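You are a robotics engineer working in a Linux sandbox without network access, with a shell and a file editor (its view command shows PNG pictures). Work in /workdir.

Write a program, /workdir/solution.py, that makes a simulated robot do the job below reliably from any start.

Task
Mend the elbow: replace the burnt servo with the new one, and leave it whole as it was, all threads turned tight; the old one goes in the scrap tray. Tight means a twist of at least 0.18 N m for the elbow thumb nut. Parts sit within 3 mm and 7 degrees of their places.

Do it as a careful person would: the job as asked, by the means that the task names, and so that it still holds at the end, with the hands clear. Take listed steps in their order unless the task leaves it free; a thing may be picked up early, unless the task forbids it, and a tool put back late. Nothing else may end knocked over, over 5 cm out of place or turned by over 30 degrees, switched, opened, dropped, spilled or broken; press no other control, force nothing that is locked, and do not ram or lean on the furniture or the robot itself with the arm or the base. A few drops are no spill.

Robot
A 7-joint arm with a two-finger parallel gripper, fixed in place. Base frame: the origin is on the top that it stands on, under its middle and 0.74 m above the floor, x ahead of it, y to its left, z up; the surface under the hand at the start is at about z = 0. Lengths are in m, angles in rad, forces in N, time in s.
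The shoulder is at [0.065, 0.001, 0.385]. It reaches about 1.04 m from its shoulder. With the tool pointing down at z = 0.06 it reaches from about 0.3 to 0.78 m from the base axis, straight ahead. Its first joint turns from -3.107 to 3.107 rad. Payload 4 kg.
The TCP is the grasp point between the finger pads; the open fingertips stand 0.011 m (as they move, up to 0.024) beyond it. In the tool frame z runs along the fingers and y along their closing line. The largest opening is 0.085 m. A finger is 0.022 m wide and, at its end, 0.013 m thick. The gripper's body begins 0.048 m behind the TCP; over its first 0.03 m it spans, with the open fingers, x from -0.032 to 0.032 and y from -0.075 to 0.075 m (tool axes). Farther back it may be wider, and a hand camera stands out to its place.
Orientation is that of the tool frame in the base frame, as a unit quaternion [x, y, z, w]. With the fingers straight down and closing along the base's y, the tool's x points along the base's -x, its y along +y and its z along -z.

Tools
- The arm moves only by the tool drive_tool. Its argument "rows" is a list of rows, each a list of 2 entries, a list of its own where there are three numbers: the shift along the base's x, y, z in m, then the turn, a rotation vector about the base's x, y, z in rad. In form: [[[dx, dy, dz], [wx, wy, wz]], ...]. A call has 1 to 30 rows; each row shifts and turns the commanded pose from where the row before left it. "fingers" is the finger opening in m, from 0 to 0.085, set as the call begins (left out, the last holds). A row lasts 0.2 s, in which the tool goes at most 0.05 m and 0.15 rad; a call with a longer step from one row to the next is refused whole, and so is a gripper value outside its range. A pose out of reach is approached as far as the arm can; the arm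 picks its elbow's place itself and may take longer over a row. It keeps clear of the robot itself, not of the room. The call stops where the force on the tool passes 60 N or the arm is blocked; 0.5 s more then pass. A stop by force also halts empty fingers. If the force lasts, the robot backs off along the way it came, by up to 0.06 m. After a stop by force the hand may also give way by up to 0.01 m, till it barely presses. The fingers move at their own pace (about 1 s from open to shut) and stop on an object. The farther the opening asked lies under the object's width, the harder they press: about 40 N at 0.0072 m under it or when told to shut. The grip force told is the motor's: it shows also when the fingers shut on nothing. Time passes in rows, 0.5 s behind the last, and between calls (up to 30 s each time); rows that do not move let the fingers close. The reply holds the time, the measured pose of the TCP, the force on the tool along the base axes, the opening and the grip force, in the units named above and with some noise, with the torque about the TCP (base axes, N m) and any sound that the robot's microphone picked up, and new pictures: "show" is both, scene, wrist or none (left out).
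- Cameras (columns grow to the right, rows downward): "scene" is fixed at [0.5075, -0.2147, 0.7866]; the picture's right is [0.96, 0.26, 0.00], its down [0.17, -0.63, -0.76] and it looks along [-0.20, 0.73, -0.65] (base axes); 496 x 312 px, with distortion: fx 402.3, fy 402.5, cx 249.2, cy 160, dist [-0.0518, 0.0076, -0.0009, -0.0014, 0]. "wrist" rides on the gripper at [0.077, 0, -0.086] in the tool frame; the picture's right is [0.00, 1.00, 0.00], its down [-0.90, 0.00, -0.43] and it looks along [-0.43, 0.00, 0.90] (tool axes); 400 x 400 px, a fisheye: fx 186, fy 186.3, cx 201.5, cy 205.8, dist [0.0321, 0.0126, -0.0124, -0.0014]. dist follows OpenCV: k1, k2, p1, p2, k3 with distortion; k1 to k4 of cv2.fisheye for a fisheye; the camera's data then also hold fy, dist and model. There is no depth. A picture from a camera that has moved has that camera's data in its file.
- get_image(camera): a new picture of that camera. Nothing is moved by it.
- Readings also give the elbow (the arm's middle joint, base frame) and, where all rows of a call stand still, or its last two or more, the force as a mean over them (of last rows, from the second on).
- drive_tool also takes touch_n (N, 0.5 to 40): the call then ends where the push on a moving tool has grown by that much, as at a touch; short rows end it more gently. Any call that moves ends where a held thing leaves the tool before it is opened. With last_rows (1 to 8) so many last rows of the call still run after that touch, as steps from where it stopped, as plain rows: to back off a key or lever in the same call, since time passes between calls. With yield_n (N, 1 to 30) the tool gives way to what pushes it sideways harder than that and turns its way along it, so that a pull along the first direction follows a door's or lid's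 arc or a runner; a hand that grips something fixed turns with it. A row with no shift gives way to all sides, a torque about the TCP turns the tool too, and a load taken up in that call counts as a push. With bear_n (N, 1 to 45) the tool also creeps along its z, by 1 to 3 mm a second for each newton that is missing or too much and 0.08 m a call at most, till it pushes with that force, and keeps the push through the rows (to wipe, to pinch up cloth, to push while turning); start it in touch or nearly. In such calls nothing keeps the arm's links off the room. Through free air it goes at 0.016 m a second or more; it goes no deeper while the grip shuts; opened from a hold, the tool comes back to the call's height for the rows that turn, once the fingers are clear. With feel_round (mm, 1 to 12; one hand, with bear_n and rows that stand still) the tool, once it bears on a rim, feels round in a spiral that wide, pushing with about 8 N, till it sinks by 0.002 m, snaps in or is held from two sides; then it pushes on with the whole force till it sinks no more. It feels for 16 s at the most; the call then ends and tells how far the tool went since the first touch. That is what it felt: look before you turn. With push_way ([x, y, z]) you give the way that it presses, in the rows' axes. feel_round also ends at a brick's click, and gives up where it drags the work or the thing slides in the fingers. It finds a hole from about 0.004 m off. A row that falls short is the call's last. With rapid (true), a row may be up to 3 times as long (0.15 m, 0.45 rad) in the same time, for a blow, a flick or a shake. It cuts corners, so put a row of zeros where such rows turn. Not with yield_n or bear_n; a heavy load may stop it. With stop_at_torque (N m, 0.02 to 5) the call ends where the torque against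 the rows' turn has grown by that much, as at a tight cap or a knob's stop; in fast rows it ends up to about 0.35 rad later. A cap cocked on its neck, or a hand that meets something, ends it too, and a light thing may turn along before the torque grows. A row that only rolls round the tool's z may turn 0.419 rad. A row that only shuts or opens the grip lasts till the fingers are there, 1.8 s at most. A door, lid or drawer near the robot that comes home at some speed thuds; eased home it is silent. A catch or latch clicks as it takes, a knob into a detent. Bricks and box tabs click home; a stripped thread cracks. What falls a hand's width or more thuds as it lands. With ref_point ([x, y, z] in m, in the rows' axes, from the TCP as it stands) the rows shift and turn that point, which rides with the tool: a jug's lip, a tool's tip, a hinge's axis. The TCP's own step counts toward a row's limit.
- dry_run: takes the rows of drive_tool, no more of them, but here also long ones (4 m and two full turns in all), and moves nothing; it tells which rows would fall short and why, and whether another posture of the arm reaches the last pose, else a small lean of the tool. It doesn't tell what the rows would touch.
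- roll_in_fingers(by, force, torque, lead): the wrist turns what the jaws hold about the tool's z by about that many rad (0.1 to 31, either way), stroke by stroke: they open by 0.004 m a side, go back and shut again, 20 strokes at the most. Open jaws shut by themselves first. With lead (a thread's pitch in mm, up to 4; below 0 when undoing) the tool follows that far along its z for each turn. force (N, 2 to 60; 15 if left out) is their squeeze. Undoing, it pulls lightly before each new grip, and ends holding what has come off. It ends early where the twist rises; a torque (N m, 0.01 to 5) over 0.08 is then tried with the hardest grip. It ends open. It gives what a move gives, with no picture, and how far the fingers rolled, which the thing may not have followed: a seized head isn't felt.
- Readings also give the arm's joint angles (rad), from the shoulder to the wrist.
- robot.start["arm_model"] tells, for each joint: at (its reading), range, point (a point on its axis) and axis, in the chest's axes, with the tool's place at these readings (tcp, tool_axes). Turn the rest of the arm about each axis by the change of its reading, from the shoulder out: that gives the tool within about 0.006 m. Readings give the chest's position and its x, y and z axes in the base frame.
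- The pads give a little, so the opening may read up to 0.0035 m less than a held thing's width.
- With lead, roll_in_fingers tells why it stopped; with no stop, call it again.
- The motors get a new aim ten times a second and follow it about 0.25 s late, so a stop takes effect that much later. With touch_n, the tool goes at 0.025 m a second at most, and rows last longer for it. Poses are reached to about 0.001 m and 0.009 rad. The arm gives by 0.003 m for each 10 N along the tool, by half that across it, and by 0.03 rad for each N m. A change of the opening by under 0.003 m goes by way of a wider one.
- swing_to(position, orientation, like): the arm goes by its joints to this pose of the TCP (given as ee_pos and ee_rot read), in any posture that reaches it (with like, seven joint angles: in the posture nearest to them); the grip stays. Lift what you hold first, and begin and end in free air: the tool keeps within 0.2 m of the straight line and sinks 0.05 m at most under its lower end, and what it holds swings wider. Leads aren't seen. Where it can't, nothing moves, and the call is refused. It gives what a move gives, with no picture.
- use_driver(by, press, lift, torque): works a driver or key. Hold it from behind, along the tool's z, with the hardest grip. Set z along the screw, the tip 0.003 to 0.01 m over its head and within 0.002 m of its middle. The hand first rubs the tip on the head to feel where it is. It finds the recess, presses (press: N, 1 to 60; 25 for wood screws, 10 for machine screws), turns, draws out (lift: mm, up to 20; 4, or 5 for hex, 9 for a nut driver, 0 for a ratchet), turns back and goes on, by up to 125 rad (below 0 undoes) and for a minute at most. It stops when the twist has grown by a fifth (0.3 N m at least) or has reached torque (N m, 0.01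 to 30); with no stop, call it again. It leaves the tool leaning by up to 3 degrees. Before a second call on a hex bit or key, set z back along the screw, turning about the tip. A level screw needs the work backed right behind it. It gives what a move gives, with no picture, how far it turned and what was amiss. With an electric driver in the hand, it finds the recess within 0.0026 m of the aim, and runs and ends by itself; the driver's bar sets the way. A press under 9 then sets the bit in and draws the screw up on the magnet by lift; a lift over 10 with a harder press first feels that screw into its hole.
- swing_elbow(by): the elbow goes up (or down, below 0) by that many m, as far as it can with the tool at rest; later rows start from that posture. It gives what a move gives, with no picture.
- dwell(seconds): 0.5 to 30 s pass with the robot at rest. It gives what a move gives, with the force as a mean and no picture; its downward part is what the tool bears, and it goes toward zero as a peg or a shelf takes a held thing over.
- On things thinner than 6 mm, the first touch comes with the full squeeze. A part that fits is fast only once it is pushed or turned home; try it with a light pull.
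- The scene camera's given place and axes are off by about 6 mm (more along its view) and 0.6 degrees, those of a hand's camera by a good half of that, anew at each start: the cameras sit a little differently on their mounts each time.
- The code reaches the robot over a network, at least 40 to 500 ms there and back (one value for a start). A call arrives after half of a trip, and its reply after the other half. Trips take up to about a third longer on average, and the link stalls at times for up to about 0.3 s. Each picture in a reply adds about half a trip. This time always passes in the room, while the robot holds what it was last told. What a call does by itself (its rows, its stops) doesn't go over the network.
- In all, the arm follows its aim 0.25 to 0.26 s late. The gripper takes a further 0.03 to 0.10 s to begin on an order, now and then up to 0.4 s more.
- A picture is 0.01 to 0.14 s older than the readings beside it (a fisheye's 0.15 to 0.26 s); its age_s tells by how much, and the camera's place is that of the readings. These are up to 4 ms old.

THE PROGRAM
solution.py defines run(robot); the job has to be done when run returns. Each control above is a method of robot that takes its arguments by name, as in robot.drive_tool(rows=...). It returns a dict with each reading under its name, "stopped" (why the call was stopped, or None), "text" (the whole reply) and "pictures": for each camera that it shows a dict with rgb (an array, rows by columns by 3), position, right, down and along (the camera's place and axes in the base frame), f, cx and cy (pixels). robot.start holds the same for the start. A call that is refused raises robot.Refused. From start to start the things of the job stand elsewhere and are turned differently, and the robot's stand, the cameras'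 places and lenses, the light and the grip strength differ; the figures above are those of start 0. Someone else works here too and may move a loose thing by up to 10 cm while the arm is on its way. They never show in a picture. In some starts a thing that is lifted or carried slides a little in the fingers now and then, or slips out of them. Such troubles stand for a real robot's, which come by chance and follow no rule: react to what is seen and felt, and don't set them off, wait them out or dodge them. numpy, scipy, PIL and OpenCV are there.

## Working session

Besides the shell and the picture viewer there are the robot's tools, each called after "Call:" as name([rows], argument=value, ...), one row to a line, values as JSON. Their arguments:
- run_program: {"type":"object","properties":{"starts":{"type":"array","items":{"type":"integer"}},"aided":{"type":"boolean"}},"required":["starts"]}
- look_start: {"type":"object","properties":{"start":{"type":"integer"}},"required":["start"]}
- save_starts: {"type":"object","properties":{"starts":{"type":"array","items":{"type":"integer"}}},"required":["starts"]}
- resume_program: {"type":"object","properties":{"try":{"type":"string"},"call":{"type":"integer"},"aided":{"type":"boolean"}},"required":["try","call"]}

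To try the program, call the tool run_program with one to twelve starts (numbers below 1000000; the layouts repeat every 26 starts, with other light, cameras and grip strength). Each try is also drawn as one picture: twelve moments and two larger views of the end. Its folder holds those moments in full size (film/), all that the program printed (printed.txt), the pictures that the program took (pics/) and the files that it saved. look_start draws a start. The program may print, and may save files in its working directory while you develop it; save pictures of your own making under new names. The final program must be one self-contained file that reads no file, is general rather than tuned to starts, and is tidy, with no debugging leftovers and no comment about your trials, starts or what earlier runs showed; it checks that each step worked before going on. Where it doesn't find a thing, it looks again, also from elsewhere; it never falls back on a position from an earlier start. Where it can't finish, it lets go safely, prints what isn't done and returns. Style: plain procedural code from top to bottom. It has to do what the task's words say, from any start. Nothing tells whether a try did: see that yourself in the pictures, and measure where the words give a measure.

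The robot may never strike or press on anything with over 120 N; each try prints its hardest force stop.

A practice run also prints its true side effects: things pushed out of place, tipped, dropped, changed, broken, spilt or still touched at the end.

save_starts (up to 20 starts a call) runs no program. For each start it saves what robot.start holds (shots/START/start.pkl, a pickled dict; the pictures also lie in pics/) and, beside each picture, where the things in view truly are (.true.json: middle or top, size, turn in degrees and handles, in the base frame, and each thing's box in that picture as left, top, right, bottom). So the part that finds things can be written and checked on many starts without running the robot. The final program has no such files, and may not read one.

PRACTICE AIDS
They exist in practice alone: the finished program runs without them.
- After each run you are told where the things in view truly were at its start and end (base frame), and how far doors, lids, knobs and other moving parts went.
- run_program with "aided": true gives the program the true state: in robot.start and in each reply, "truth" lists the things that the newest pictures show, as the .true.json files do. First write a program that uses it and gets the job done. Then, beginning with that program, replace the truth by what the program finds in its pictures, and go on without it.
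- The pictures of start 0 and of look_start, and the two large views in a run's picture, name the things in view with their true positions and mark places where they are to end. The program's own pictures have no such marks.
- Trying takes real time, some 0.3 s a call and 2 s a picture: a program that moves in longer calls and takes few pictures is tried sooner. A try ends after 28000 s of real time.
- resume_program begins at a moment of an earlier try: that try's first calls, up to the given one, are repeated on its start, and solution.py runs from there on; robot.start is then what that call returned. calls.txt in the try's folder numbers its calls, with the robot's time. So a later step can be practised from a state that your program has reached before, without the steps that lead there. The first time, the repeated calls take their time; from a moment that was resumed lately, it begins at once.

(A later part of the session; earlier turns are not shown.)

```bash
cd /workdir; cat dev/p2_see.py
```

```text
# ---------------------------------------------------------------- pictures

def camera_pose(view, mount=None):
    """Where the camera of a view really stood, given the error of its mount."""
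    mount = view.mount if mount is None else mount
    return view.given @ frame(*mount[:3], turn=mount[3:])


def project(view, points, mount=None):
    camera = camera_pose(view, mount)
    x, y, z = np.moveaxis((points - camera[:3, 3]) @ camera[:3, :3], -1, 0)
    lens, k = view.lens, view.lens["dist"]
    if lens["model"] == "fisheye":
        radius = np.hypot(x, y) + 1e-12
        angle = np.minimum(np.arctan2(radius, z), 1.3)
        s = angle * angle
        scale = angle * (1 + s * (k[0] + s * (k[1] + s * (k[2] + s * k[3])))) / radius
        u, v = x * scale, y * scale
    else:
        x, y = x / np.maximum(z, 1e-3), y / np.maximum(z, 1e-3)
        s = np.minimum(x * x + y * y, 2)
        scale = 1 + s * (k[0] + s * (k[1] + s * k[4]))
        u = x * scale + 2 * k[2] * x * y + k[3] * (s + 2 * x * x)
        v = y * scale + 2 * k[3] * x * y + k[2] * (s + 2 * y * y)
    return np.stack([lens["f"] * u + lens["cx"], lens["fy"] * v + lens["cy"]], -1)


def sample(image, pixels):
    """The image's values at an array of pixel positions; zero outside."""
    flat = pixels.reshape(-1, 2).astype(np.float32)
    rows = np.pad(flat, ((0, 1024 - len(flat) % 1024), (0, 0))).reshape(-1, 1024, 2)
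    values = cv2.remap(image, rows, None, cv2.INTER_LINEAR)
    return values.reshape(-1, *image.shape[2:])[:len(flat)].reshape(*pixels.shape[:-1], *image.shape[2:])


def paint(mask, view, points, value):
    """Fill the outline that a convex heap of points has in the picture."""
    hull = cv2.convexHull(np.round(project(view, points)).astype(np.int32))
    cv2.fillConvexPoly(mask, hull, value)


def tool_pose(reply):
    return frame(*reply["ee_pos"], turn=Rotation.from_quat(reply["ee_rot"]).as_rotvec())


def ramp(value, low, high):
    return np.clip((value - low) / (high - low), 0, 1)


def colours_of(view):
    """For each colour of the job, how much each pixel has it. Colours are judged against the bench's wood."""
    red, green, blue = np.moveaxis(np.log(view.rgb + 8), -1, 0)
    tone = np.stack([red - green, blue - green, green], -1)
    tan = (view.clear > 0) & (green > 3.8) & (abs(red - green - 0.17) < 0.17) & (abs(blue - green + 0.45) < 0.27)
    wood = np.median(tone[tan], 0) if tan.sum() > 500 else [0.15, -0.3, 5.1]
    warm, cool, light = np.moveaxis(tone - wood, -1, 0).astype(np.float32)
    neutral = ramp(cool - warm, 0.15, 0.3)
    bluish = ramp(cool - warm, 0.55, 0.7)
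    ruddy = ramp(warm + cool, 0.33, 0.5) * ramp(warm, 0.15, 0.3)
    brown = ramp(abs(warm - 0.16), 0.15, 0.11) * np.maximum(ramp(light, -0.1, -0.3), ramp(warm + cool, 0.07, 0.13))
    black = ramp(light, -0.8, -1.05) * ramp(warm, 0.2, 0.1)
    dark = np.max([ramp(cool, 0.05, 0.17) * ramp(light, 0, -0.25) * (1 - ruddy), black, bluish], 0)
    return {
        "wood": ramp(np.hypot(warm / 0.1, cool / 0.17), 1.2, 0.8) * ramp(light, -1.3, -0.9),
        "white": neutral * ramp(light, -0.4, -0.1),
        "grey": neutral * ramp(light, -1.2, -0.8) * ramp(light, 0.35, 0.15),
        "dark": dark,
        "blue": bluish,
        "scorched": np.maximum(dark - bluish, brown),
        "steel": neutral,
        "brass": ramp(cool, -0.05, -0.18) * ramp(warm, 0.17, 0.1),
        "orange": ramp(warm, 0.08, 0.16) * ramp(warm - cool, 0, 0.1) * (1 - ruddy),
        "red": ruddy}


def view_of(reply, camera, mount, holding=False):
    """A picture with its camera's pose and a mask of the pixels that show the scene or a held part."""
    lens = reply["pictures"][camera]
    view = SimpleNamespace(lens=lens, mount=mount, given=np.eye(4), tool=tool_pose(reply))
    view.given[:3] = np.array([lens["right"], lens["down"], lens["along"], lens["position"]]).T
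    view.rgb = cv2.GaussianBlur(lens["rgb"].astype(np.float32), (0, 0), 0.6)
    view.clear = np.ones(view.rgb.shape[:2], np.float32)
    if lens["model"] == "fisheye":
        rows, columns = np.indices(view.clear.shape)
        view.clear[np.hypot(columns - lens["cx"], rows - lens["cy"]) > 1.1 * lens["f"]] = 0
        view.clear[rows > lens["cy"] + 0.63 * lens["f"]] = 0
        for piece in hand_shape(reply["gripper_width"])[:6]:
            paint(view.clear, view, apply(view.tool, rims_of(piece)), 0)
        view.clear = cv2.erode(view.clear, np.ones((5, 5)))
        if holding:
            half = reply["gripper_width"] / 2 - 0.001
            paint(view.clear, view, apply(view.tool, grid([0.011], [-half, half], [-0.018, 0.03])), 1)
    view.colours = colours_of(view)
    return view


def hidden(points, eye, things):
    """Which points the eye can't see because one of the things (shape, pose) is in the way."""
    result = np.zeros(len(points), bool)
    for shape, pose in things:
        back = inverse(pose)
        start = apply(back, points)
        ray = apply(back, eye) - start
        for piece in shape:
            if piece.z1 == piece.z0:
                continue
            depth = np.c_[piece.reach - start[:, :2] @ NORMALS.T, piece.z1 - start[:, 2], start[:, 2] - piece.z0]
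            rate = np.c_[ray[:, :2] @ NORMALS.T, ray[:, 2], -ray[:, 2]] + 1e-12
            crossing = (depth - 0.0003) / rate
            enters = np.max(np.where(rate < 0, crossing, 0), 1)
            leaves = np.min(np.where(rate > 0, crossing, 1), 1)
            result |= np.maximum(enters, 0) < leaves
    return result


def edges_of(shape):
    """Points along the shape's edges, and the edges' directions there."""
    points, ways = [], []
    for piece in shape:
        keep = np.ones(len(piece.outline), bool)
        for other in shape:
            if other is not piece and (other.z0, other.z1) == (piece.z0, piece.z1) and other.z1 > other.z0:
                keep &= depth_in(other, piece.outline) < 0.0003
        for rim, z in (("top", piece.z1), ("foot", piece.z0)):
            if rim in piece.rims:
                points.append(at_height(piece.outline[keep], z))
                ways.append(at_height(piece.normals[keep, ::-1] * [-1, 1], 0))
        for z in np.arange(piece.z0 + 0.001, piece.z1, 0.002) if "corners" in piece.rims else []:
            points.append(at_height(piece.corners, z))
            ways.append(np.tile(UP, (len(piece.corners), 1)))
    return np.vstack(points), np.vstack(ways)


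def match_edges(view, points, ways, mount, radius):
    """For each model edge point: the nearby picture edge, its normal and its contrast."""
    pixels = project(view, points, mount)
    along = project(view, points + 0.0005 * ways, mount) - pixels
    along /= np.linalg.norm(along, axis=1, keepdims=True) + 1e-12
    across = along[:, ::-1] * [1, -1]
    offsets = np.arange(-radius - 1, radius + 1.01, 0.5)
    line = pixels[:, None] + offsets[:, None] * across[:, None]
    profile = sum(sample(view.rgb, line + step * along[:, None]) for step in (-1, 0, 1)) / 3
    slope = np.linalg.norm(profile[:, 2:] - profile[:, :-2], axis=2)
    before, middle, after = slope[:, :-2], slope[:, 1:-1], slope[:, 2:]
    peaks = np.where((middle >= before) & (middle > after), middle, 0)
    best = np.argmax(np.sqrt(peaks) * np.exp(-0.5 * (offsets[2:-2] / radius) ** 2), 1)
    each = np.arange(len(points))
    a, b, c = before[each, best], middle[each, best], after[each, best]
    offset = offsets[2:-2][best] + 0.25 * np.clip((a - c) / (a - 2 * b + c - 1e-9), -1, 1)
    return pixels + offset[:, None] * across, across, peaks[each, best]


def fit(views, shape, pose, leeway, axes=None, others=(), radii=(4, 3, 2, 1.5, 1.5)):
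    """Move the shape till its edges lie on those in the pictures.

    leeway is how far it may plausibly be off along and about the axes (its own, if none are given);
    six more figures let the camera's mount vary too. Returns the pose, the share of its visible
    edges that were found, and the mount's error.
    """
    points, ways = edges_of(shape)
    axes = pose if axes is None else axes
    scale = np.pad(leeway, (0, 12 - len(leeway)))
    free = np.flatnonzero(scale)

    def state(x):
        change = np.zeros(12)
        change[free] = x * scale[free]
        return axes @ frame(*change[:3], turn=change[3:6]) @ inverse(axes) @ pose, views[0].mount + change[6:]

    def misfit(x):
        now, mount = state(x)
        return np.concatenate([np.sum((project(view, apply(now, points[seen]), mount) - target) * across, 1)
                               for view, seen, target, across, _ in matches])

    x = np.zeros(len(free))
    for span in radii:
        now, mount = state(x)
        world, matches = apply(now, points), []
        for view in views:
            seen = sample(view.clear, project(view, world, mount)) > 0.99
            seen &= ~hidden(world, camera_pose(view, mount)[:3, 3], [(shape, now), *others])
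            if seen.any():
                found = match_edges(view, world[seen], ways[seen] @ now[:3, :3].T, mount, span)
                matches.append((view, seen, *found))
        if sum(match[1].sum() for match in matches) < 12:
            return pose, 0.0, views[0].mount
        contrast = np.concatenate([match[4] for match in matches])
        error = misfit(x)
        slopes = np.array([(misfit(x + 0.01 * step) - error) / 0.01 for step in np.eye(len(x))]).T
        change = np.zeros(len(x))
        for _ in range(6):
            weight = np.minimum(contrast / 25, 1) ** 2 / (1 + ((error + slopes @ change) / (0.25 * span)) ** 2)
            change = -np.linalg.solve(slopes.T * weight @ slopes + np.eye(len(x)), slopes.T * weight @ error + x)
        x += change
    found = (np.abs(misfit(x)) < 0.7) & (contrast > 6)
    return state(x)[0], found.mean(), state(x)[1]


def by_pins(view, pose):
    """The horn's pose, turned so that the picture is mirrored about each pin; for pins seen one behind the other."""
    eye = camera_pose(view)[:3, 3]
    offsets, turn = np.arange(-50, 51) * 0.0001, 0
    for side in SIDES:
        line = apply(pose, grid([0], [PIN * side], np.linspace(0.014, 0.021, 8)))
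        across = np.cross(line[-1] - eye, pose[:3, 2])
        if abs(across @ pose[:3, 0]) < 0.9 * np.linalg.norm(across):
            return pose
        strips = sample(view.rgb, project(view, line[:, None] + offsets[:, None] * pose[:3, 0]))
        windows = np.lib.stride_tricks.sliding_window_view(strips, 61, 1)
        skew = np.sum((windows - windows[..., ::-1]) ** 2, (0, 2, 3)) / windows.var(3).sum((0, 2))
        turn -= side * offsets[30 + np.argmin(skew)] / (2 * PIN)
    return pose @ frame(yaw=turn)


def agreement(views, shape, poses, slack=0.0):
    """For each pose, how well the shape's colours show inside its outline and end there: 1 at best, 0 for not."""
    score, seen, full = np.zeros(len(poses)), np.zeros(len(poses)), 0
    for piece in [piece for piece in shape if piece.colour]:
        keep = np.arange(len(piece.outline)) % (1 + len(piece.outline) // 20) == 0
        for other in shape:
            if other is not piece and other.z1 > other.z0 and other.z1 >= piece.z1:
                keep &= depth_in(other, piece.outline) < -0.001
        outline, normals = piece.outline[keep], piece.normals[keep]
        full += len(outline) * 2
        for view in views:
            eye = np.einsum("nji,nj->ni", poses[:, :3, :3], camera_pose(view)[:3, 3] - poses[:, :3, 3])
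            outward = (eye[:, :2] @ normals.T - np.sum(outline * normals, 1))[..., None]
            middle, half = (piece.z1 + piece.z0) / 2, (piece.z1 - piece.z0) / 2
            over = eye[:, 2, None, None] - middle
            end = -np.sign(outward * over)
            rim = at_height(outline, middle) + end * half * UP
            away = (abs(over) * at_height(normals, 0) + end * abs(outward) * UP) / np.hypot(over, outward)
            sign = view.clear * (2 * view.colours[piece.colour] - 1)
            for out, weight in ((-0.003 - slack, 1), (0.005 + slack, -1)):
                pixels = project(view, apply_each(poses, rim + out * away))
                score += weight * sample(sign, pixels).sum(1)
                seen += sample(view.clear, pixels).sum(1)
    return score / np.maximum(seen, 0.7 * full)


def spread(places, turns):
    """The poses with each of the turns at each of the places."""
    poses = np.tile(turns, (len(places), 1, 1))
    poses[:, :3, 3] += np.repeat(places, len(turns), 0)
    return poses


def yaws(angles):
    return np.array([frame(yaw=yaw) for yaw in angles])


def best_match(views, shape, poses, slack=0.0):
    """The best of the poses by colour, bettered by small level shifts and turns, and its score."""
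    if not len(poses):
        return None, 0.0
    scores = np.concatenate([agreement(views, shape, poses[k:k + 5000], slack) for k in range(0, len(poses), 5000)])
    best = poses[np.argmax(scores)]
    steps = np.linspace(-0.006, 0.006, 7)
    turns = yaws(np.linspace(-0.12, 0.12, 7)) @ frame(*-best[:3, 3]) @ best
    poses = spread(best[:3, 3] + grid(steps, steps, [0]), turns)
    scores = agreement(views, shape, poses)
    return poses[np.argmax(scores)], scores.max()


def showing(views, colour, points):
    """Which points have the colour close by in most of the views that show them."""
    votes = np.zeros(len(points))
    for view in views:
        pixels = project(view, points)
        votes += sample(view.clear, pixels) * (sample(cv2.dilate(view.colours[colour], np.ones((5, 5))), pixels) - 0.4)
    return votes > 0
```

```bash
cd /workdir; cat dev/p3_move.py
```

```text
# ---------------------------------------------------------------- the bench

CELL = 0.0025
MAP_CORNER, MAP_SIZE = np.array([-0.65, -0.45]), (520, 360)
MAP_POINTS = at_height(MAP_CORNER + CELL * grid(*map(np.arange, MAP_SIZE)), 0)


def cells_of(job, points):
    """The cells of the bench's map, which lies in the jig's frame, under some points, and the points' heights."""
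    local = apply(inverse(job.jig), points)
    index = np.clip(np.round((local[..., :2] - MAP_CORNER) / CELL).astype(int), 0, np.array(MAP_SIZE) - 1)
    return index[..., 0], index[..., 1], local[..., 2]


def footprint(job, points):
    rows, columns, _ = cells_of(job, points)
    hull = cv2.convexHull(np.c_[columns, rows].astype(np.int32))
    return cv2.fillConvexPoly(np.zeros(MAP_SIZE, np.uint8), hull, 1) > 0


def depth_inside(mask):
    return CELL * cv2.distanceTransform(mask.astype(np.uint8), cv2.DIST_L2, 5)


def things(job, but=None):
    """The shapes and poses of all known things that stand on the bench."""
    known = [(JIG, job.jig), (TRAY_WALLS, job.tray)]
    known += [(part.shape, part.pose) for part in job.parts if part is not but and part is not job.held]
    return [(shape, pose) for shape, pose in known if pose is not None]


def largest_patch(mask, thinnest):
    patches, _ = ndimage.label(ndimage.binary_opening(mask, iterations=thinnest))
    return patches == 1 + np.argmax(np.bincount(patches.ravel(), minlength=2)[1:])


def map_bench(job, views):
    """Map where the bench top is, and where something unknown stands on it."""
    wood, other = np.zeros(MAP_SIZE, bool), np.zeros(MAP_SIZE, bool)
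    for view in views:
        open_view = np.ones_like(view.clear)
        for shape, pose in things(job):
            for piece in shape:
                paint(open_view, view, apply(pose, rims_of(piece)), 0)
        pixels = project(view, apply(job.jig, MAP_POINTS)).reshape(*MAP_SIZE, 2)
        seen = sample(view.clear * cv2.erode(open_view, np.ones((7, 7))), pixels) > 0.99
        is_wood = sample(largest_patch(view.clear * view.colours["wood"] > 0.5, 2).astype(np.float32), pixels) > 0.5
        wood |= seen & is_wood
        other |= seen & ~is_wood
    wood = largest_patch(wood, 3)
    top = footprint(job, apply(job.jig, MAP_POINTS[wood.ravel()]))
    unknown = ndimage.binary_opening(top & other & ~wood, iterations=2)
    unknown = ndimage.binary_fill_holes(ndimage.binary_closing(unknown, iterations=8))
    job.margin = depth_inside(top)
    job.unknown = np.where(unknown, np.minimum(0.1 + 0.025 * np.ceil(depth_inside(unknown) / 0.0125), 0.3), 0)


def height_map(job, known):
    heights = job.unknown.copy()
    for shape, pose in known:
        for piece in [piece for piece in shape if piece.z1 > piece.z0]:
            rims = apply(pose, rims_of(piece))
            under = footprint(job, rims)
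            heights[under] = np.maximum(heights[under], round(cells_of(job, rims)[2].max(), 3))
    return heights


def sinking(job, heights, poses, points):
    """For each pose, how far it has to rise till none of its points is under the heights of a map."""
    rows, columns, z = cells_of(job, apply_each(poses, points))
    return np.max(heights[rows, columns] - z, 1)


def room_among(job, known):
    """For each height that occurs, a map of the level distance to whatever stands higher; below 0 inside it."""
    heights = height_map(job, known)
    levels = np.unique(heights)
    gaps = [depth_inside(heights <= level) - depth_inside(heights > level) for level in levels]
    return levels, np.minimum(np.array(gaps) - CELL / 2, 0.1)


def clearance(job, room, poses, points):
    """For each pose, the least level gap between the points that ride on it and the room's things."""
    levels, gaps = room
    rows, columns, heights = cells_of(job, apply_each(np.reshape(poses, (-1, 4, 4)), points))
    return gaps[np.maximum(np.searchsorted(levels, heights, "right") - 1, 0), rows, columns].min(1)


# ---------------------------------------------------------------- moving

FIRST_AXIS = np.array([0.06, 0.0, 0.0])
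SHOULDER = np.array([0.065, 0.0, 0.385])
UPPER_ARM, LOWER_ARM, HAND_LENGTH = 0.421, 0.314, 0.31
ARM_LENGTH = 0.728
MOST_TWIST = 2.8
TRUST_IN_READING = 0.4
PAD = 0.015
LOOKOUT = 0.35
STILL = [[0, 0, 0], [0, 0, 0]]


def pointing_down(x=0.0, y=0.0, z=0.0, yaw=0.0, pitch=0.0):
    return frame(x, y, z, yaw, turn=(0, PI + pitch, 0))


def bearing(pose):
    return np.arctan2(pose[..., 1, 3], pose[..., 0, 3] - FIRST_AXIS[0])


def radius(pose):
    return np.hypot(pose[..., 1, 3], pose[..., 0, 3] - FIRST_AXIS[0])


def twist(tool):
    """About what the last joint reads at this pose; at 0 the hand's camera is on the far side."""
    return wrap(yaw_of(tool) - bearing(tool) + PI)


def hand_over(pose, z, turned=0.0, farthest=0.68):
    """A pose of the hand at a height over a thing, or as near to that as the arm comes with ease."""
    way, out = bearing(pose), np.clip(radius(pose), 0.33, farthest)
    return pointing_down(FIRST_AXIS[0] + out * np.cos(way), out * np.sin(way), z, way - PI + turned)


def within_reach(tool, pivot=(0, 0, PAD)):
    """The pose, leant outward about the pivot as far as the arm's length demands."""
    about = frame(*apply(tool, pivot), yaw=bearing(tool))
    for lean in np.arange(0, 0.8, 0.004):
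        leant = about @ frame(turn=(0, -lean, 0)) @ inverse(about) @ tool
        if np.linalg.norm(apply(leant, [0, 0, -HAND_LENGTH]) - SHOULDER) < ARM_LENGTH:
            break
    return leant


def leans(tools):
    return tools[..., 2, 2] > -0.87


def at_ease(job, tools):
    """Which poses the arm takes with its elbow on top, its wrist bent and over known ground, and no joint at an end."""
    wrists = tools @ frame(z=-HAND_LENGTH)
    length = np.linalg.norm(wrists[:, :3, 3] - SHOULDER, axis=1, keepdims=True)
    line = (wrists[:, :3, 3] - SHOULDER) / length
    side = np.cross(UP, line) / np.linalg.norm(line[:, :2], axis=1, keepdims=True)
    dip = np.arccos(np.clip((LOWER_ARM ** 2 + length ** 2 - UPPER_ARM ** 2) / (2 * LOWER_ARM * length), -1, 1))
    lower_arm = np.cos(dip) * line + np.sin(dip) * np.cross(side, line)
    x, y, z = np.einsum("ni,nij->jn", lower_arm, tools[:, :3, :3])
    bent = np.sum(np.cross(lower_arm, tools[:, :3, 2]) * side, 1) > 0.1
    known = (job.margin[cells_of(job, wrists[:, :3, 3])[:2]] > 0.06) | (radius(wrists) < radius(tools) + 0.03)
    easy = bent & known & (z > -0.3) & (abs(np.arctan2(y, x)) < 2.6) & (length[:, 0] > 0.3)
    return (length[:, 0] < ARM_LENGTH - 0.02) & (easy | ~leans(tools) & (abs(twist(tools)) < 2.5))


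def path(start, goal, joint, step):
    """Poses from start to goal, round the robot's base and turning the way that the last joint allows."""
    swing = wrap(bearing(goal) - bearing(start))
    spin = twist(goal) - joint - wrap(twist(start) - joint)
    spin = wrap(spin) if abs(wrap(spin)) < 0.3 else spin
    lean0, lean1 = (turn_between(pointing_down(yaw=yaw_of(pose)), pose) for pose in (start, goal))
    length = distance(start, goal) * (1.6 if abs(swing) > 1 else 1)
    count = int(max(length / step, (abs(spin + swing) + np.linalg.norm(lean1 - lean0)) / 0.13)) + 1
    poses = []
    for share in np.linspace(0, 1, count + 1):
        pose = frame(turn=lean0 + share * (lean1 - lean0)) @ pointing_down(yaw=yaw_of(start) + share * (spin + swing))
        pose[:3, 3] = start[:3, 3] + share * (goal[:3, 3] - start[:3, 3])
        if abs(swing) > 1:
            way, out = bearing(start) + share * swing, radius(start) + share * (radius(goal) - radius(start))
            pose[:2, 3] = FIRST_AXIS[0] + out * np.cos(way), out * np.sin(way)
        poses.append(pose)
    return poses


def rows_along(poses):
    return [[(b[:3, 3] - a[:3, 3]).tolist(), turn_between(a, b).tolist()] for a, b in zip(poses, poses[1:])]


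def last_joint(job):
    return job.reply["joint angles"][6]


def take_reply(job, reply):
    """Note a reply after which the arm's aim is wherever the tool stands."""
    job.reply, job.aim = reply, tool_pose(reply)


def move(job, goal, step=0.045, **options):
    """Drive the tool to the goal; False if it was stopped or fell short."""
    goal = within_reach(goal, job.grip[:3, 3] if job.held else (0, 0, PAD))
    rows = rows_along(path(job.aim, goal, last_joint(job), step))
    for first in range(0, len(rows), 30):
        take_reply(job, job.robot.drive_tool(rows=rows[first:first + 30], **options))
        if job.reply["stopped"]:
            return False
    if distance(job.aim, goal) > 0.008 or angle(job.aim, goal) > 0.05:
        return False
    job.aim = frame(*TRUST_IN_READING * (job.aim[:3, 3] - goal[:3, 3])) @ goal
    return True


def can_reach(job, tool):
    """Whether the arm can come over this pose and go down to it."""
    above = within_reach(raised(tool, max(job.aim[2, 3] - tool[2, 3], 0.06)))
    poses = path(job.aim, above, last_joint(job), 1)
    poses = poses[:-1:3] + [above, tool]
    return "would fall short" not in job.robot.dry_run(rows=rows_along(poses))["text"]


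def set_fingers(job, opening):
    job.reply = job.robot.drive_tool(rows=[STILL], fingers=opening)


def holds(job):
    return abs(job.reply["gripper_width"] - job.width + 0.001) < 0.004


def at_level(pose, z):
    return raised(pose, z - pose[2, 3])


def rise(job, z):
    """Go straight up to a height, unless the tool is there already."""
    return job.aim[2, 3] > z - 0.001 or move(job, at_level(job.aim, z))


def lift_out(job):
    """Draw the held part gently off what it stands on. False if it is left behind."""
    lifted = move(job, raised(job.aim, job.held.lead + 0.004), step=0.003, touch_n=15)
    if holds(job) and not lifted:
        raise RuntimeError(f"the {job.held.name} doesn't come free")
    return lifted


def lift_elbow(job):
    """Bring the arm's elbow back on top; it drifts sideways while the hand turns."""
    plane = frame(*FIRST_AXIS, yaw=bearing(job.aim @ frame(z=-HAND_LENGTH)))
    if abs(apply(inverse(plane), job.reply["elbow"])[1]) > 0.1:
        take_reply(job, job.robot.swing_elbow(by=0.3))


def cross(job, goal):
    """Go across to the goal; with a leaning hand, in short legs that keep the elbow on top."""
    leaning = leans(job.aim) or leans(goal)
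    for pose in [*path(job.aim, goal, last_joint(job), 0.045)[3:-1:3], goal] if leaning else [goal]:
        if not move(job, pose):
            return False
        if leaning or not job.held:
            lift_elbow(job)
    return True


def passing_height(job, goal):
    """The least height at which the hand and what it holds pass over all things on their way to the goal."""
    points = points_on(hand_shape(job.reply["gripper_width"]) + WRIST)
    if job.held:
        points = np.vstack([points, apply(job.grip, points_on(job.held.shape))])
    heights = cv2.dilate(height_map(job, things(job)), cv2.getStructuringElement(cv2.MORPH_ELLIPSE, (11, 11)))
    z = max(min(job.aim[2, 3], LOOKOUT), goal[2, 3])
    for _ in range(2):
        way = path(*(within_reach(at_level(pose, z)) for pose in (job.aim, goal)), last_joint(job), 0.015)
        z += max(sinking(job, heights, np.array(way), points).max() + 0.018, 0)
    return max(min(z, LOOKOUT), goal[2, 3])


def travel(job, goal):
    """Go up, across and down to the goal, feeling for anything in the way over the last stretch."""
    z = passing_height(job, goal)
    if job.held and z > job.aim[2, 3] + 0.01 and not lift_out(job):
        return False
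    if not (rise(job, z) and cross(job, at_level(goal, z))):
        return False
    if z > goal[2, 3] + 0.055 and not move(job, raised(goal, 0.04)):
        return False
    return z < goal[2, 3] + 0.001 or move(job, goal, step=0.02, touch_n=4)


def look(job):
    job.reply = job.robot.drive_tool(rows=[STILL], show="wrist")
    return view_of(job.reply, "wrist", job.mount, holding=job.held is not None)
```

```bash
cd /workdir; cat dev/p4_find.py
```

```text
# ---------------------------------------------------------------- finding things

def seat_of(job, part):
    return job.jig @ frame(*part.seat)


def on_seat(job, part, height):
    """Whether the part is in line with its seat and at most so far over it."""
    if part.pose is None:
        return False
    x, y, z = (inverse(seat_of(job, part)) @ part.pose)[:3, 3]
    turned = 0 if part.screwed else angle(seat_of(job, part), part.pose)
    return np.hypot(x, y) < 0.0025 and -0.005 < z < height and turned < 0.06


def has_fallen(part):
    return part.pose is not None and tilt(part.pose) > 0.1


def middle_of(part):
    return apply(part.pose, part.middle)


def on_bench(job, part):
    return part.pose is not None and not has_fallen(part) and cells_of(job, part.pose[:3, 3])[2] < 0.005


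def colour_inside(views, shape, pose):
    """How much of the shape's own colour shows just inside the rim of its top."""
    body = shape[0]
    points = apply(pose, at_height(body.outline - 0.003 * body.normals, body.z1 - 0.002))
    pixels = [(view, project(view, points)) for view in views]
    return (sum(sample(view.clear * view.colours[body.colour], at).sum() for view, at in pixels)
            / max(sum(sample(view.clear, at).sum() for view, at in pixels), 0.3 * len(points)))


def measure(job, part, views, pose):
    """The part's exact pose near the given one, and the share of its edges that the pictures bear out."""
    others, colour = things(job, but=part), part.shape[0].colour
    if tilt(pose) > 0.1:
        leeway = [0.003, 0.003, 0.001, 0.03, 0.03, 0.08]
        pose, share, _ = fit(views, part.in_full, pose, leeway, frame(*apply(pose, part.middle)), others)
        return pose, share * (colour_inside(views, part.shape, pose) > 0.4)
    engaged = distance(pose, seat_of(job, part)) < 0.012
    leeway = [0.0005, 0.0005, 0.003, 0.01, 0.01, 0.04] if engaged else [0.003, 0.003, 0, 0, 0, 0.08]
    pose, share, _ = fit(views, part.shape, pose, leeway, others=others)
    if len(part.alike) > 1:
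        turned = [pose @ frame(yaw=yaw) for yaw in part.alike]
        tint = [sum(sample(view.colours[colour], project(view, apply(each, part.marks))).mean() for view in views)
                for each in turned]
        if np.min(tint) < tint[np.argmin(np.abs(part.alike))] - 0.2 * len(views):
            pose, share, _ = fit(views, part.shape, turned[np.argmin(tint)], leeway, others=others)
    if part.shape is HORN:
        pose = by_pins(views[-1], pose)
    return pose, share * (colour_inside(views, part.shape, pose) > 0.4)


def confirm(job, part, views, pose=None, least=0.43):
    """Whether the pictures show the part about at its last pose, or at the given one; if so, note it exactly."""
    pose, share = measure(job, part, views, part.pose if pose is None else pose)
    if share > least:
        part.pose = pose
    return share > least


def places_for(job, part, views, highest):
    """Where the part may lie: in plain sight on the bench or on a thing up to some height, where its colour shows."""
    heights = height_map(job, things(job, but=part))
    if part.pose is None:
        heights[(job.unknown > 0) & (job.unknown < 0.16)] = 0
    usable = (np.indices(MAP_SIZE) % 2 == 0).all(0) & (job.margin > 0) & (heights < highest)
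    places = apply(job.jig, (MAP_POINTS + heights.reshape(-1, 1) * UP)[usable.ravel()])
    for other in job.parts:
        both_dark = {part.shape[0].colour, other.shape[0].colour} <= {"dark", "scorched"}
        if both_dark and other is not part and other.pose is not None:
            places = places[np.linalg.norm(places - middle_of(other), axis=1) > 0.5 * other.size[0] + 0.008]
    places = places[showing(views, part.shape[0].colour, places + part.middle[2] * UP)]
    tops, in_sight = places[:, None] + part.shape[0].z1 * UP, np.zeros(len(places), bool)
    for view in views:
        rays = tops + np.linspace(0, 1, 80)[:, None] * (camera_pose(view)[:3, 3] - tops)
        rows, columns, z = cells_of(job, rays)
        in_sight |= np.all(z > heights[rows, columns], 1)
    return places[in_sight]


def search(job, part, views):
    """Whether the pictures show the part standing upright somewhere; if so, note the likeliest pose."""
    places, finds = places_for(job, part, views, 0.03), []
    turns = [0] if part.screwed or part.shape is HORN else np.arange(0, 2 * PI, PI / 15)
    was = 0 if part.pose is None else yaw_of(part.pose)
    for _ in range(4):
        pose, score = best_match(views, part.shape, spread(places, yaws(was + np.array(turns))))
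        if score < 0.5:
            break
        places = places[np.linalg.norm(places - pose[:3, 3], axis=1) > 0.015]
        if part.shape is BRIDGE and abs(wrap(yaw_of(pose) - was)) > PI / 2:
            pose = pose @ frame(yaw=PI)
        pose, share = measure(job, part, views, pose)
        score = np.mean([agreement([view], part.shape, pose[None]) for view in views])
        if share > 0.55:
            finds.append((share + score - (0 if part.pose is None else distance(pose, part.pose)), pose))
    if finds:
        part.pose = max(finds, key=lambda find: find[0])[1]
    return bool(finds)


def lookouts(job, near):
    """Poses of the hand from which to search: over the given pose first, then along the whole bench."""
    close = hand_over(near, 0.22)
    room = clearance(job, room_among(job, things(job)), raised(close, -0.03), points_on(hand_shape(0.085)))[0]
    yield close if room > 0.02 else hand_over(near, LOOKOUT)
    for pose in (near, job.jig, job.jig @ frame(-0.25, -0.05), job.jig @ frame(0.3, -0.05)):
        for turned in (0, PI / 2, -PI / 2):
            yield hand_over(pose, LOOKOUT, turned, farthest=0.6)


def centred(part):
    return shifted(part.shape, *-part.middle)


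def postures(part, count):
    """Poses of the part's middle as it lies on any of its sides, turned to some count of directions."""
    sides = [frame(z=part.size[2] / 2)]
    sides += [frame(z=part.size[1 - k] / 2, turn=PI / 2 * np.eye(3)[k]) for k in (0, 1) if part.size[1 - k] < 0.06]
    return np.concatenate([yaws(np.arange(count) * PI / count) @ side for side in sides])


def glimpse(job, part, view, ruled_out):
    """The pose of the part's middle that best explains a picture, whichever way up it lies, or None."""
    places = places_for(job, part, [view], 0.098)
    for place in ruled_out:
        places = places[np.linalg.norm(places[:, :2] - place[:2], axis=1) > 0.025]
    pose, score = best_match([view], centred(part), spread(places, postures(part, 6 if part.size.max() < 0.06 else 18)))
    return pose if score > 0.45 else None


def look_round(job, place):
    """Pictures of a place from three sides, from as close as the things there allow."""
    heights, views = cv2.dilate(height_map(job, things(job)), np.ones((13, 13))), []
    for turned in np.sign(last_joint(job) + 1e-6) * np.array([2.1, 0, -2.1]):
        tool = within_reach(hand_over(frame(*place), place[2] + 0.11, turned, 1) @ frame(0.04), (-0.04, 0, 0.11))
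        tool = raised(tool, max(sinking(job, heights, tool[None], points_on(hand_shape(0.085)))[0] + 0.025, 0))
        if travel(job, tool):
            views.append(look(job))
    return views


def climb(job, part, views, middles, heights=None):
    """Better poses of the part's middle by ever smaller shifts and turns; given a map of heights, lying flat on it."""
    random, shape, count = np.random.default_rng(0), centred(part), len(middles)
    for step in np.geomspace(0.012, 0.001, 14):
        shifts, turns = random.normal(0, step, (2, count, 70, 3)) * random.random((2, count, 70, 1))
        turns *= max(2 / part.size.max(), 30) * (np.ones(3) if heights is None else UP)
        trials = np.repeat(middles, 70, 0)
        trials[:, :3, :3] = Rotation.from_rotvec(turns.reshape(-1, 3)).as_matrix() @ trials[:, :3, :3]
        trials[:, :3, 3] += shifts.reshape(-1, 3)
        trials[::70] = middles
        if heights is not None:
            trials[:, 2, 3] += sinking(job, heights, trials, points_on(shape))
        scores = agreement(views, shape, trials, -0.001).reshape(count, 70)
        middles = trials[70 * np.arange(count) + np.argmax(scores, 1)]
    return middles[np.argsort(-scores.max(1))]


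def marks_seen(views, part, pose):
    """Above 0 if metal shows where the part's pins would be seen at this pose, below 0 if none does."""
    points, total = apply(pose, part.marks - 0.002 * UP), 0
    for view in views if len(points) else []:
        pixels = project(view, points)
        seen = sample(view.clear, pixels) * ~hidden(points, camera_pose(view)[:3, 3], [(part.shape[:1], pose)])
        total += np.mean(seen * (sample(cv2.dilate(view.colours[part.metal], np.ones((2, 2))), pixels) - 0.3))
    return total / len(views)


def overlap(points, known):
    """How deep some points lie in the bench or in one of the known things."""
    deepest = 0
    for shape, pose in known:
        local = apply(inverse(pose), points)
        for piece in shape:
            depths = [depth_in(piece, local), piece.z1 - local[:, 2], local[:, 2] - piece.z0]
            deepest = max(deepest, np.min(depths, 0).max())
    return deepest


def likelihood(job, part, views, pose):
    """The part's exact pose near the given one, whichever way up, and how much speaks for it: about 1 to 2 if true."""
    others, body = things(job, but=part), points_on(part.shape)
    leeway = [0.003, 0.003, 0.002, 0.05, 0.05, 0.1]
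    pose, share, _ = fit(views, part.in_full, pose, leeway, frame(*apply(pose, part.middle)), others)
    afloat = -sinking(job, height_map(job, others), pose[None], body)[0]
    sunk = max(-cells_of(job, apply(pose, body))[2].min(), overlap(apply(pose, body), others))
    score = 1.4 * share + 0.6 * agreement(views, part.shape, pose[None], -0.001)[0] + marks_seen(views, part, pose)
    score -= min(40 * max(afloat, 0), 0.3) + 100 * max(sunk - 0.0015, 0)
    job.last = share, agreement(views, part.shape, pose[None], -0.001)[0], afloat * 1000, sunk * 1000
    return pose, score + 0.1 * (abs(pose[2, :3]).max() > 0.995) - 0.02 * tilt(pose)


def is_blue(views, part, pose):
    points = apply(pose, at_height(part.shape[0].outline, part.middle[2] / 2))
    return max(sample(view.colours["blue"], project(view, points)).mean() for view in views) > 0.1


def pose_from(job, part, views, guess):
    """The part's pose, whichever way up it lies, from pictures taken round a guess; None if it isn't there."""
    heights = cv2.erode(height_map(job, things(job, but=part)) * (job.unknown == 0), np.ones((3, 3)))
    seeds = frame(*guess[:2, 3], guess[2, 3] - part.size.min() / 2, yaw_of(guess)) @ postures(part, 4)
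    flat = [climb(job, part, views, side, heights)[0] for side in np.split(seeds, len(seeds) // 4)]
    results = []
    for middle, flip in product([*flat, *climb(job, part, views, seeds)[:3]], PI * np.eye(4, 3)):
        turned = [middle @ frame(turn=flip) @ frame(*-part.middle) @ frame(yaw=yaw) for yaw in part.alike]
        results.append(likelihood(job, part, views, max(turned, key=lambda pose: marks_seen(views, part, pose))))
    for pose, _ in sorted(results, key=lambda result: -result[1])[:4]:
        results += [likelihood(job, part, views, frame(*0.005 * way) @ pose) for way in NORMALS[::4]]
    pose, score = max(results, key=lambda result: result[1])
    job.debug = [(s, 0, 0, 0, p) for p, s in results]
    if score < 1 or part.metal == "brass" and is_blue(views, part, pose) != (part.shape is SERVO):
        return None
    if tilt(pose) > 0.1:
        return pose
    level = frame(*pose[:3, 3], yaw_of(pose))
    sunk = sinking(job, heights, level[None], points_on(part.shape))[0]
    return measure(job, part, views, raised(level, sunk if abs(sunk) < 0.003 else 0))[0]


def find(job, part):
    """Find a part that is not where it was thought to be, and see how it lies."""
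    was, ruled_out = part.pose, []
    for tool in lookouts(job, job.jig if was is None else was):
        if not travel(job, tool):
            continue
        view = look(job)
        fell_back = was is not None and distance(was, seat_of(job, part)) < 0.06
        if fell_back and confirm(job, part, [view], seat_of(job, part), 0.6):
            return
        while len(ruled_out) < 8 and (guess := glimpse(job, part, view, ruled_out)) is not None:
            part.pose = guess @ frame(*-part.middle)
            views = look_round(job, guess[:3, 3])
            part.pose = pose_from(job, part, views, guess) if views else None
            if part.pose is not None:
                return
            part.pose = was
            ruled_out.append(guess[:3, 3])
    part.pose = None
    raise RuntimeError(f"the {part.name} is nowhere to be seen")


def relocate(job, part):
    """See where a part stands that the hand has just left."""
    views = [look(job)]
    if not (confirm(job, part, views) or search(job, part, views)):
        find(job, part)


def sight_tray(job, views):
    """Whether the pictures show the tray; if so, note its pose."""
    places = apply(job.jig, grid(np.arange(-0.7, 0.7, 0.008), np.arange(-0.5, 0.5, 0.008), [0]))
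    places = places[showing(views, "red", places + 0.02 * UP)]
    pose, score = best_match(views, TRAY, spread(places, yaws(np.arange(0, PI, PI / 15))), slack=0.005)
    if score > 0.45:
        guesses = [pose] if job.tray is None else [pose, job.tray]
        fits = [fit(views, TRAY, guess, [0.004, 0.004, 0, 0, 0, 0.06]) for guess in guesses]
        job.tray = max(fits, key=lambda result: result[1])[0]
    return score > 0.45


def find_tray(job):
    for tool in lookouts(job, job.jig if job.tray is None else job.tray):
        if travel(job, tool) and sight_tray(job, [look(job)]):
            return
    raise RuntimeError("the scrap tray is nowhere to be seen")


def sight_elbow(views, whole):
    """The jig's rough pose and how sure it is, from the orange forearm and what lies around it."""
    places = grid(np.arange(-0.9, 1, 0.008), np.arange(-0.95, 0.95, 0.008), [0])
    places = places[showing(views, "orange", places + 0.08 * UP)]
    pose, score = best_match(views, shifted(whole, -0.065, 0, 0), spread(places, yaws(np.arange(0, 2 * PI, PI / 18))))
    return (None, 0) if pose is None else (pose @ frame(-0.065), score)


def calibrate(job, views, whole):
    """Fit the jig's pose and the error of the hand camera's mount to pictures taken at several yaws."""
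    leeway = [0.005, 0.005, 0.0007, 0.002, 0.002, 0.03, 0.004, 0.004, 0.006, 0.008, 0.008, 0.008]
    job.jig, share, job.mount = fit(views, whole, job.jig, leeway, radii=(5, 4, 3, 2, 1.5, 1.5))
    for view in views:
        view.mount = job.mount
    return share > 0.6


def views_from(job, tools):
    return [look(job) for tool in tools if move(job, tool)]


def find_elbow(job, whole):
    """Find the elbow with the fixed camera or by looking around, and return pictures of it from above."""
    if not rise(job, LOOKOUT + 0.01):
        raise RuntimeError("the hand can't rise")
    first = bearing(job.aim)
    for swing in (0, 0, 0.6, -0.6, 1.2, -1.2, 1.8, -1.8):
        job.reply = job.robot.drive_tool(rows=[STILL], show="both")
        sights = [sight_elbow([view_of(job.reply, camera, job.mount)], whole) for camera in ("scene", "wrist")]
        for pose, score in sorted(sights, key=lambda sight: -sight[1]):
            if score > 0.2:
                turns = np.sign(last_joint(job) + 1e-6) * np.array([PI / 2, 0, -PI / 2])
                views = views_from(job, [hand_over(pose, LOOKOUT, turned, farthest=0.62) for turned in turns])
                job.jig, score = sight_elbow(views, whole)
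                if len(views) > 1 and score > 0.25 and calibrate(job, views, whole):
                    return views, turns[::-1]
        move(job, hand_over(frame(*FIRST_AXIS, yaw=first + swing) @ frame(0.45), LOOKOUT + 0.01))
    raise RuntimeError("the elbow is nowhere to be seen")


def survey(job):
    """Find the elbow, the tray and the new servo, and map the bench."""
    *fitted, new_servo = job.parts
    whole = JIG + [piece for part in fitted for piece in shifted(part.shape, *part.seat)]
    set_fingers(job, 0.085)
    high, turns = find_elbow(job, whole)
    tools = [hand_over(job.jig, z, turned, farthest=0.7) for z, turned in zip((0.17, 0.2, 0.16), turns)]
    close = views_from(job, tools)
    if not calibrate(job, high + close, whole):
        raise RuntimeError("the elbow doesn't look as the leaflet shows it")
    for part in fitted:
        part.pose, part.fitted = seat_of(job, part), True
    map_bench(job, high + close)
    if not sight_tray(job, high):
        find_tray(job)
    if not search(job, new_servo, high):
        find(job, new_servo)
    map_bench(job, high + close)
```

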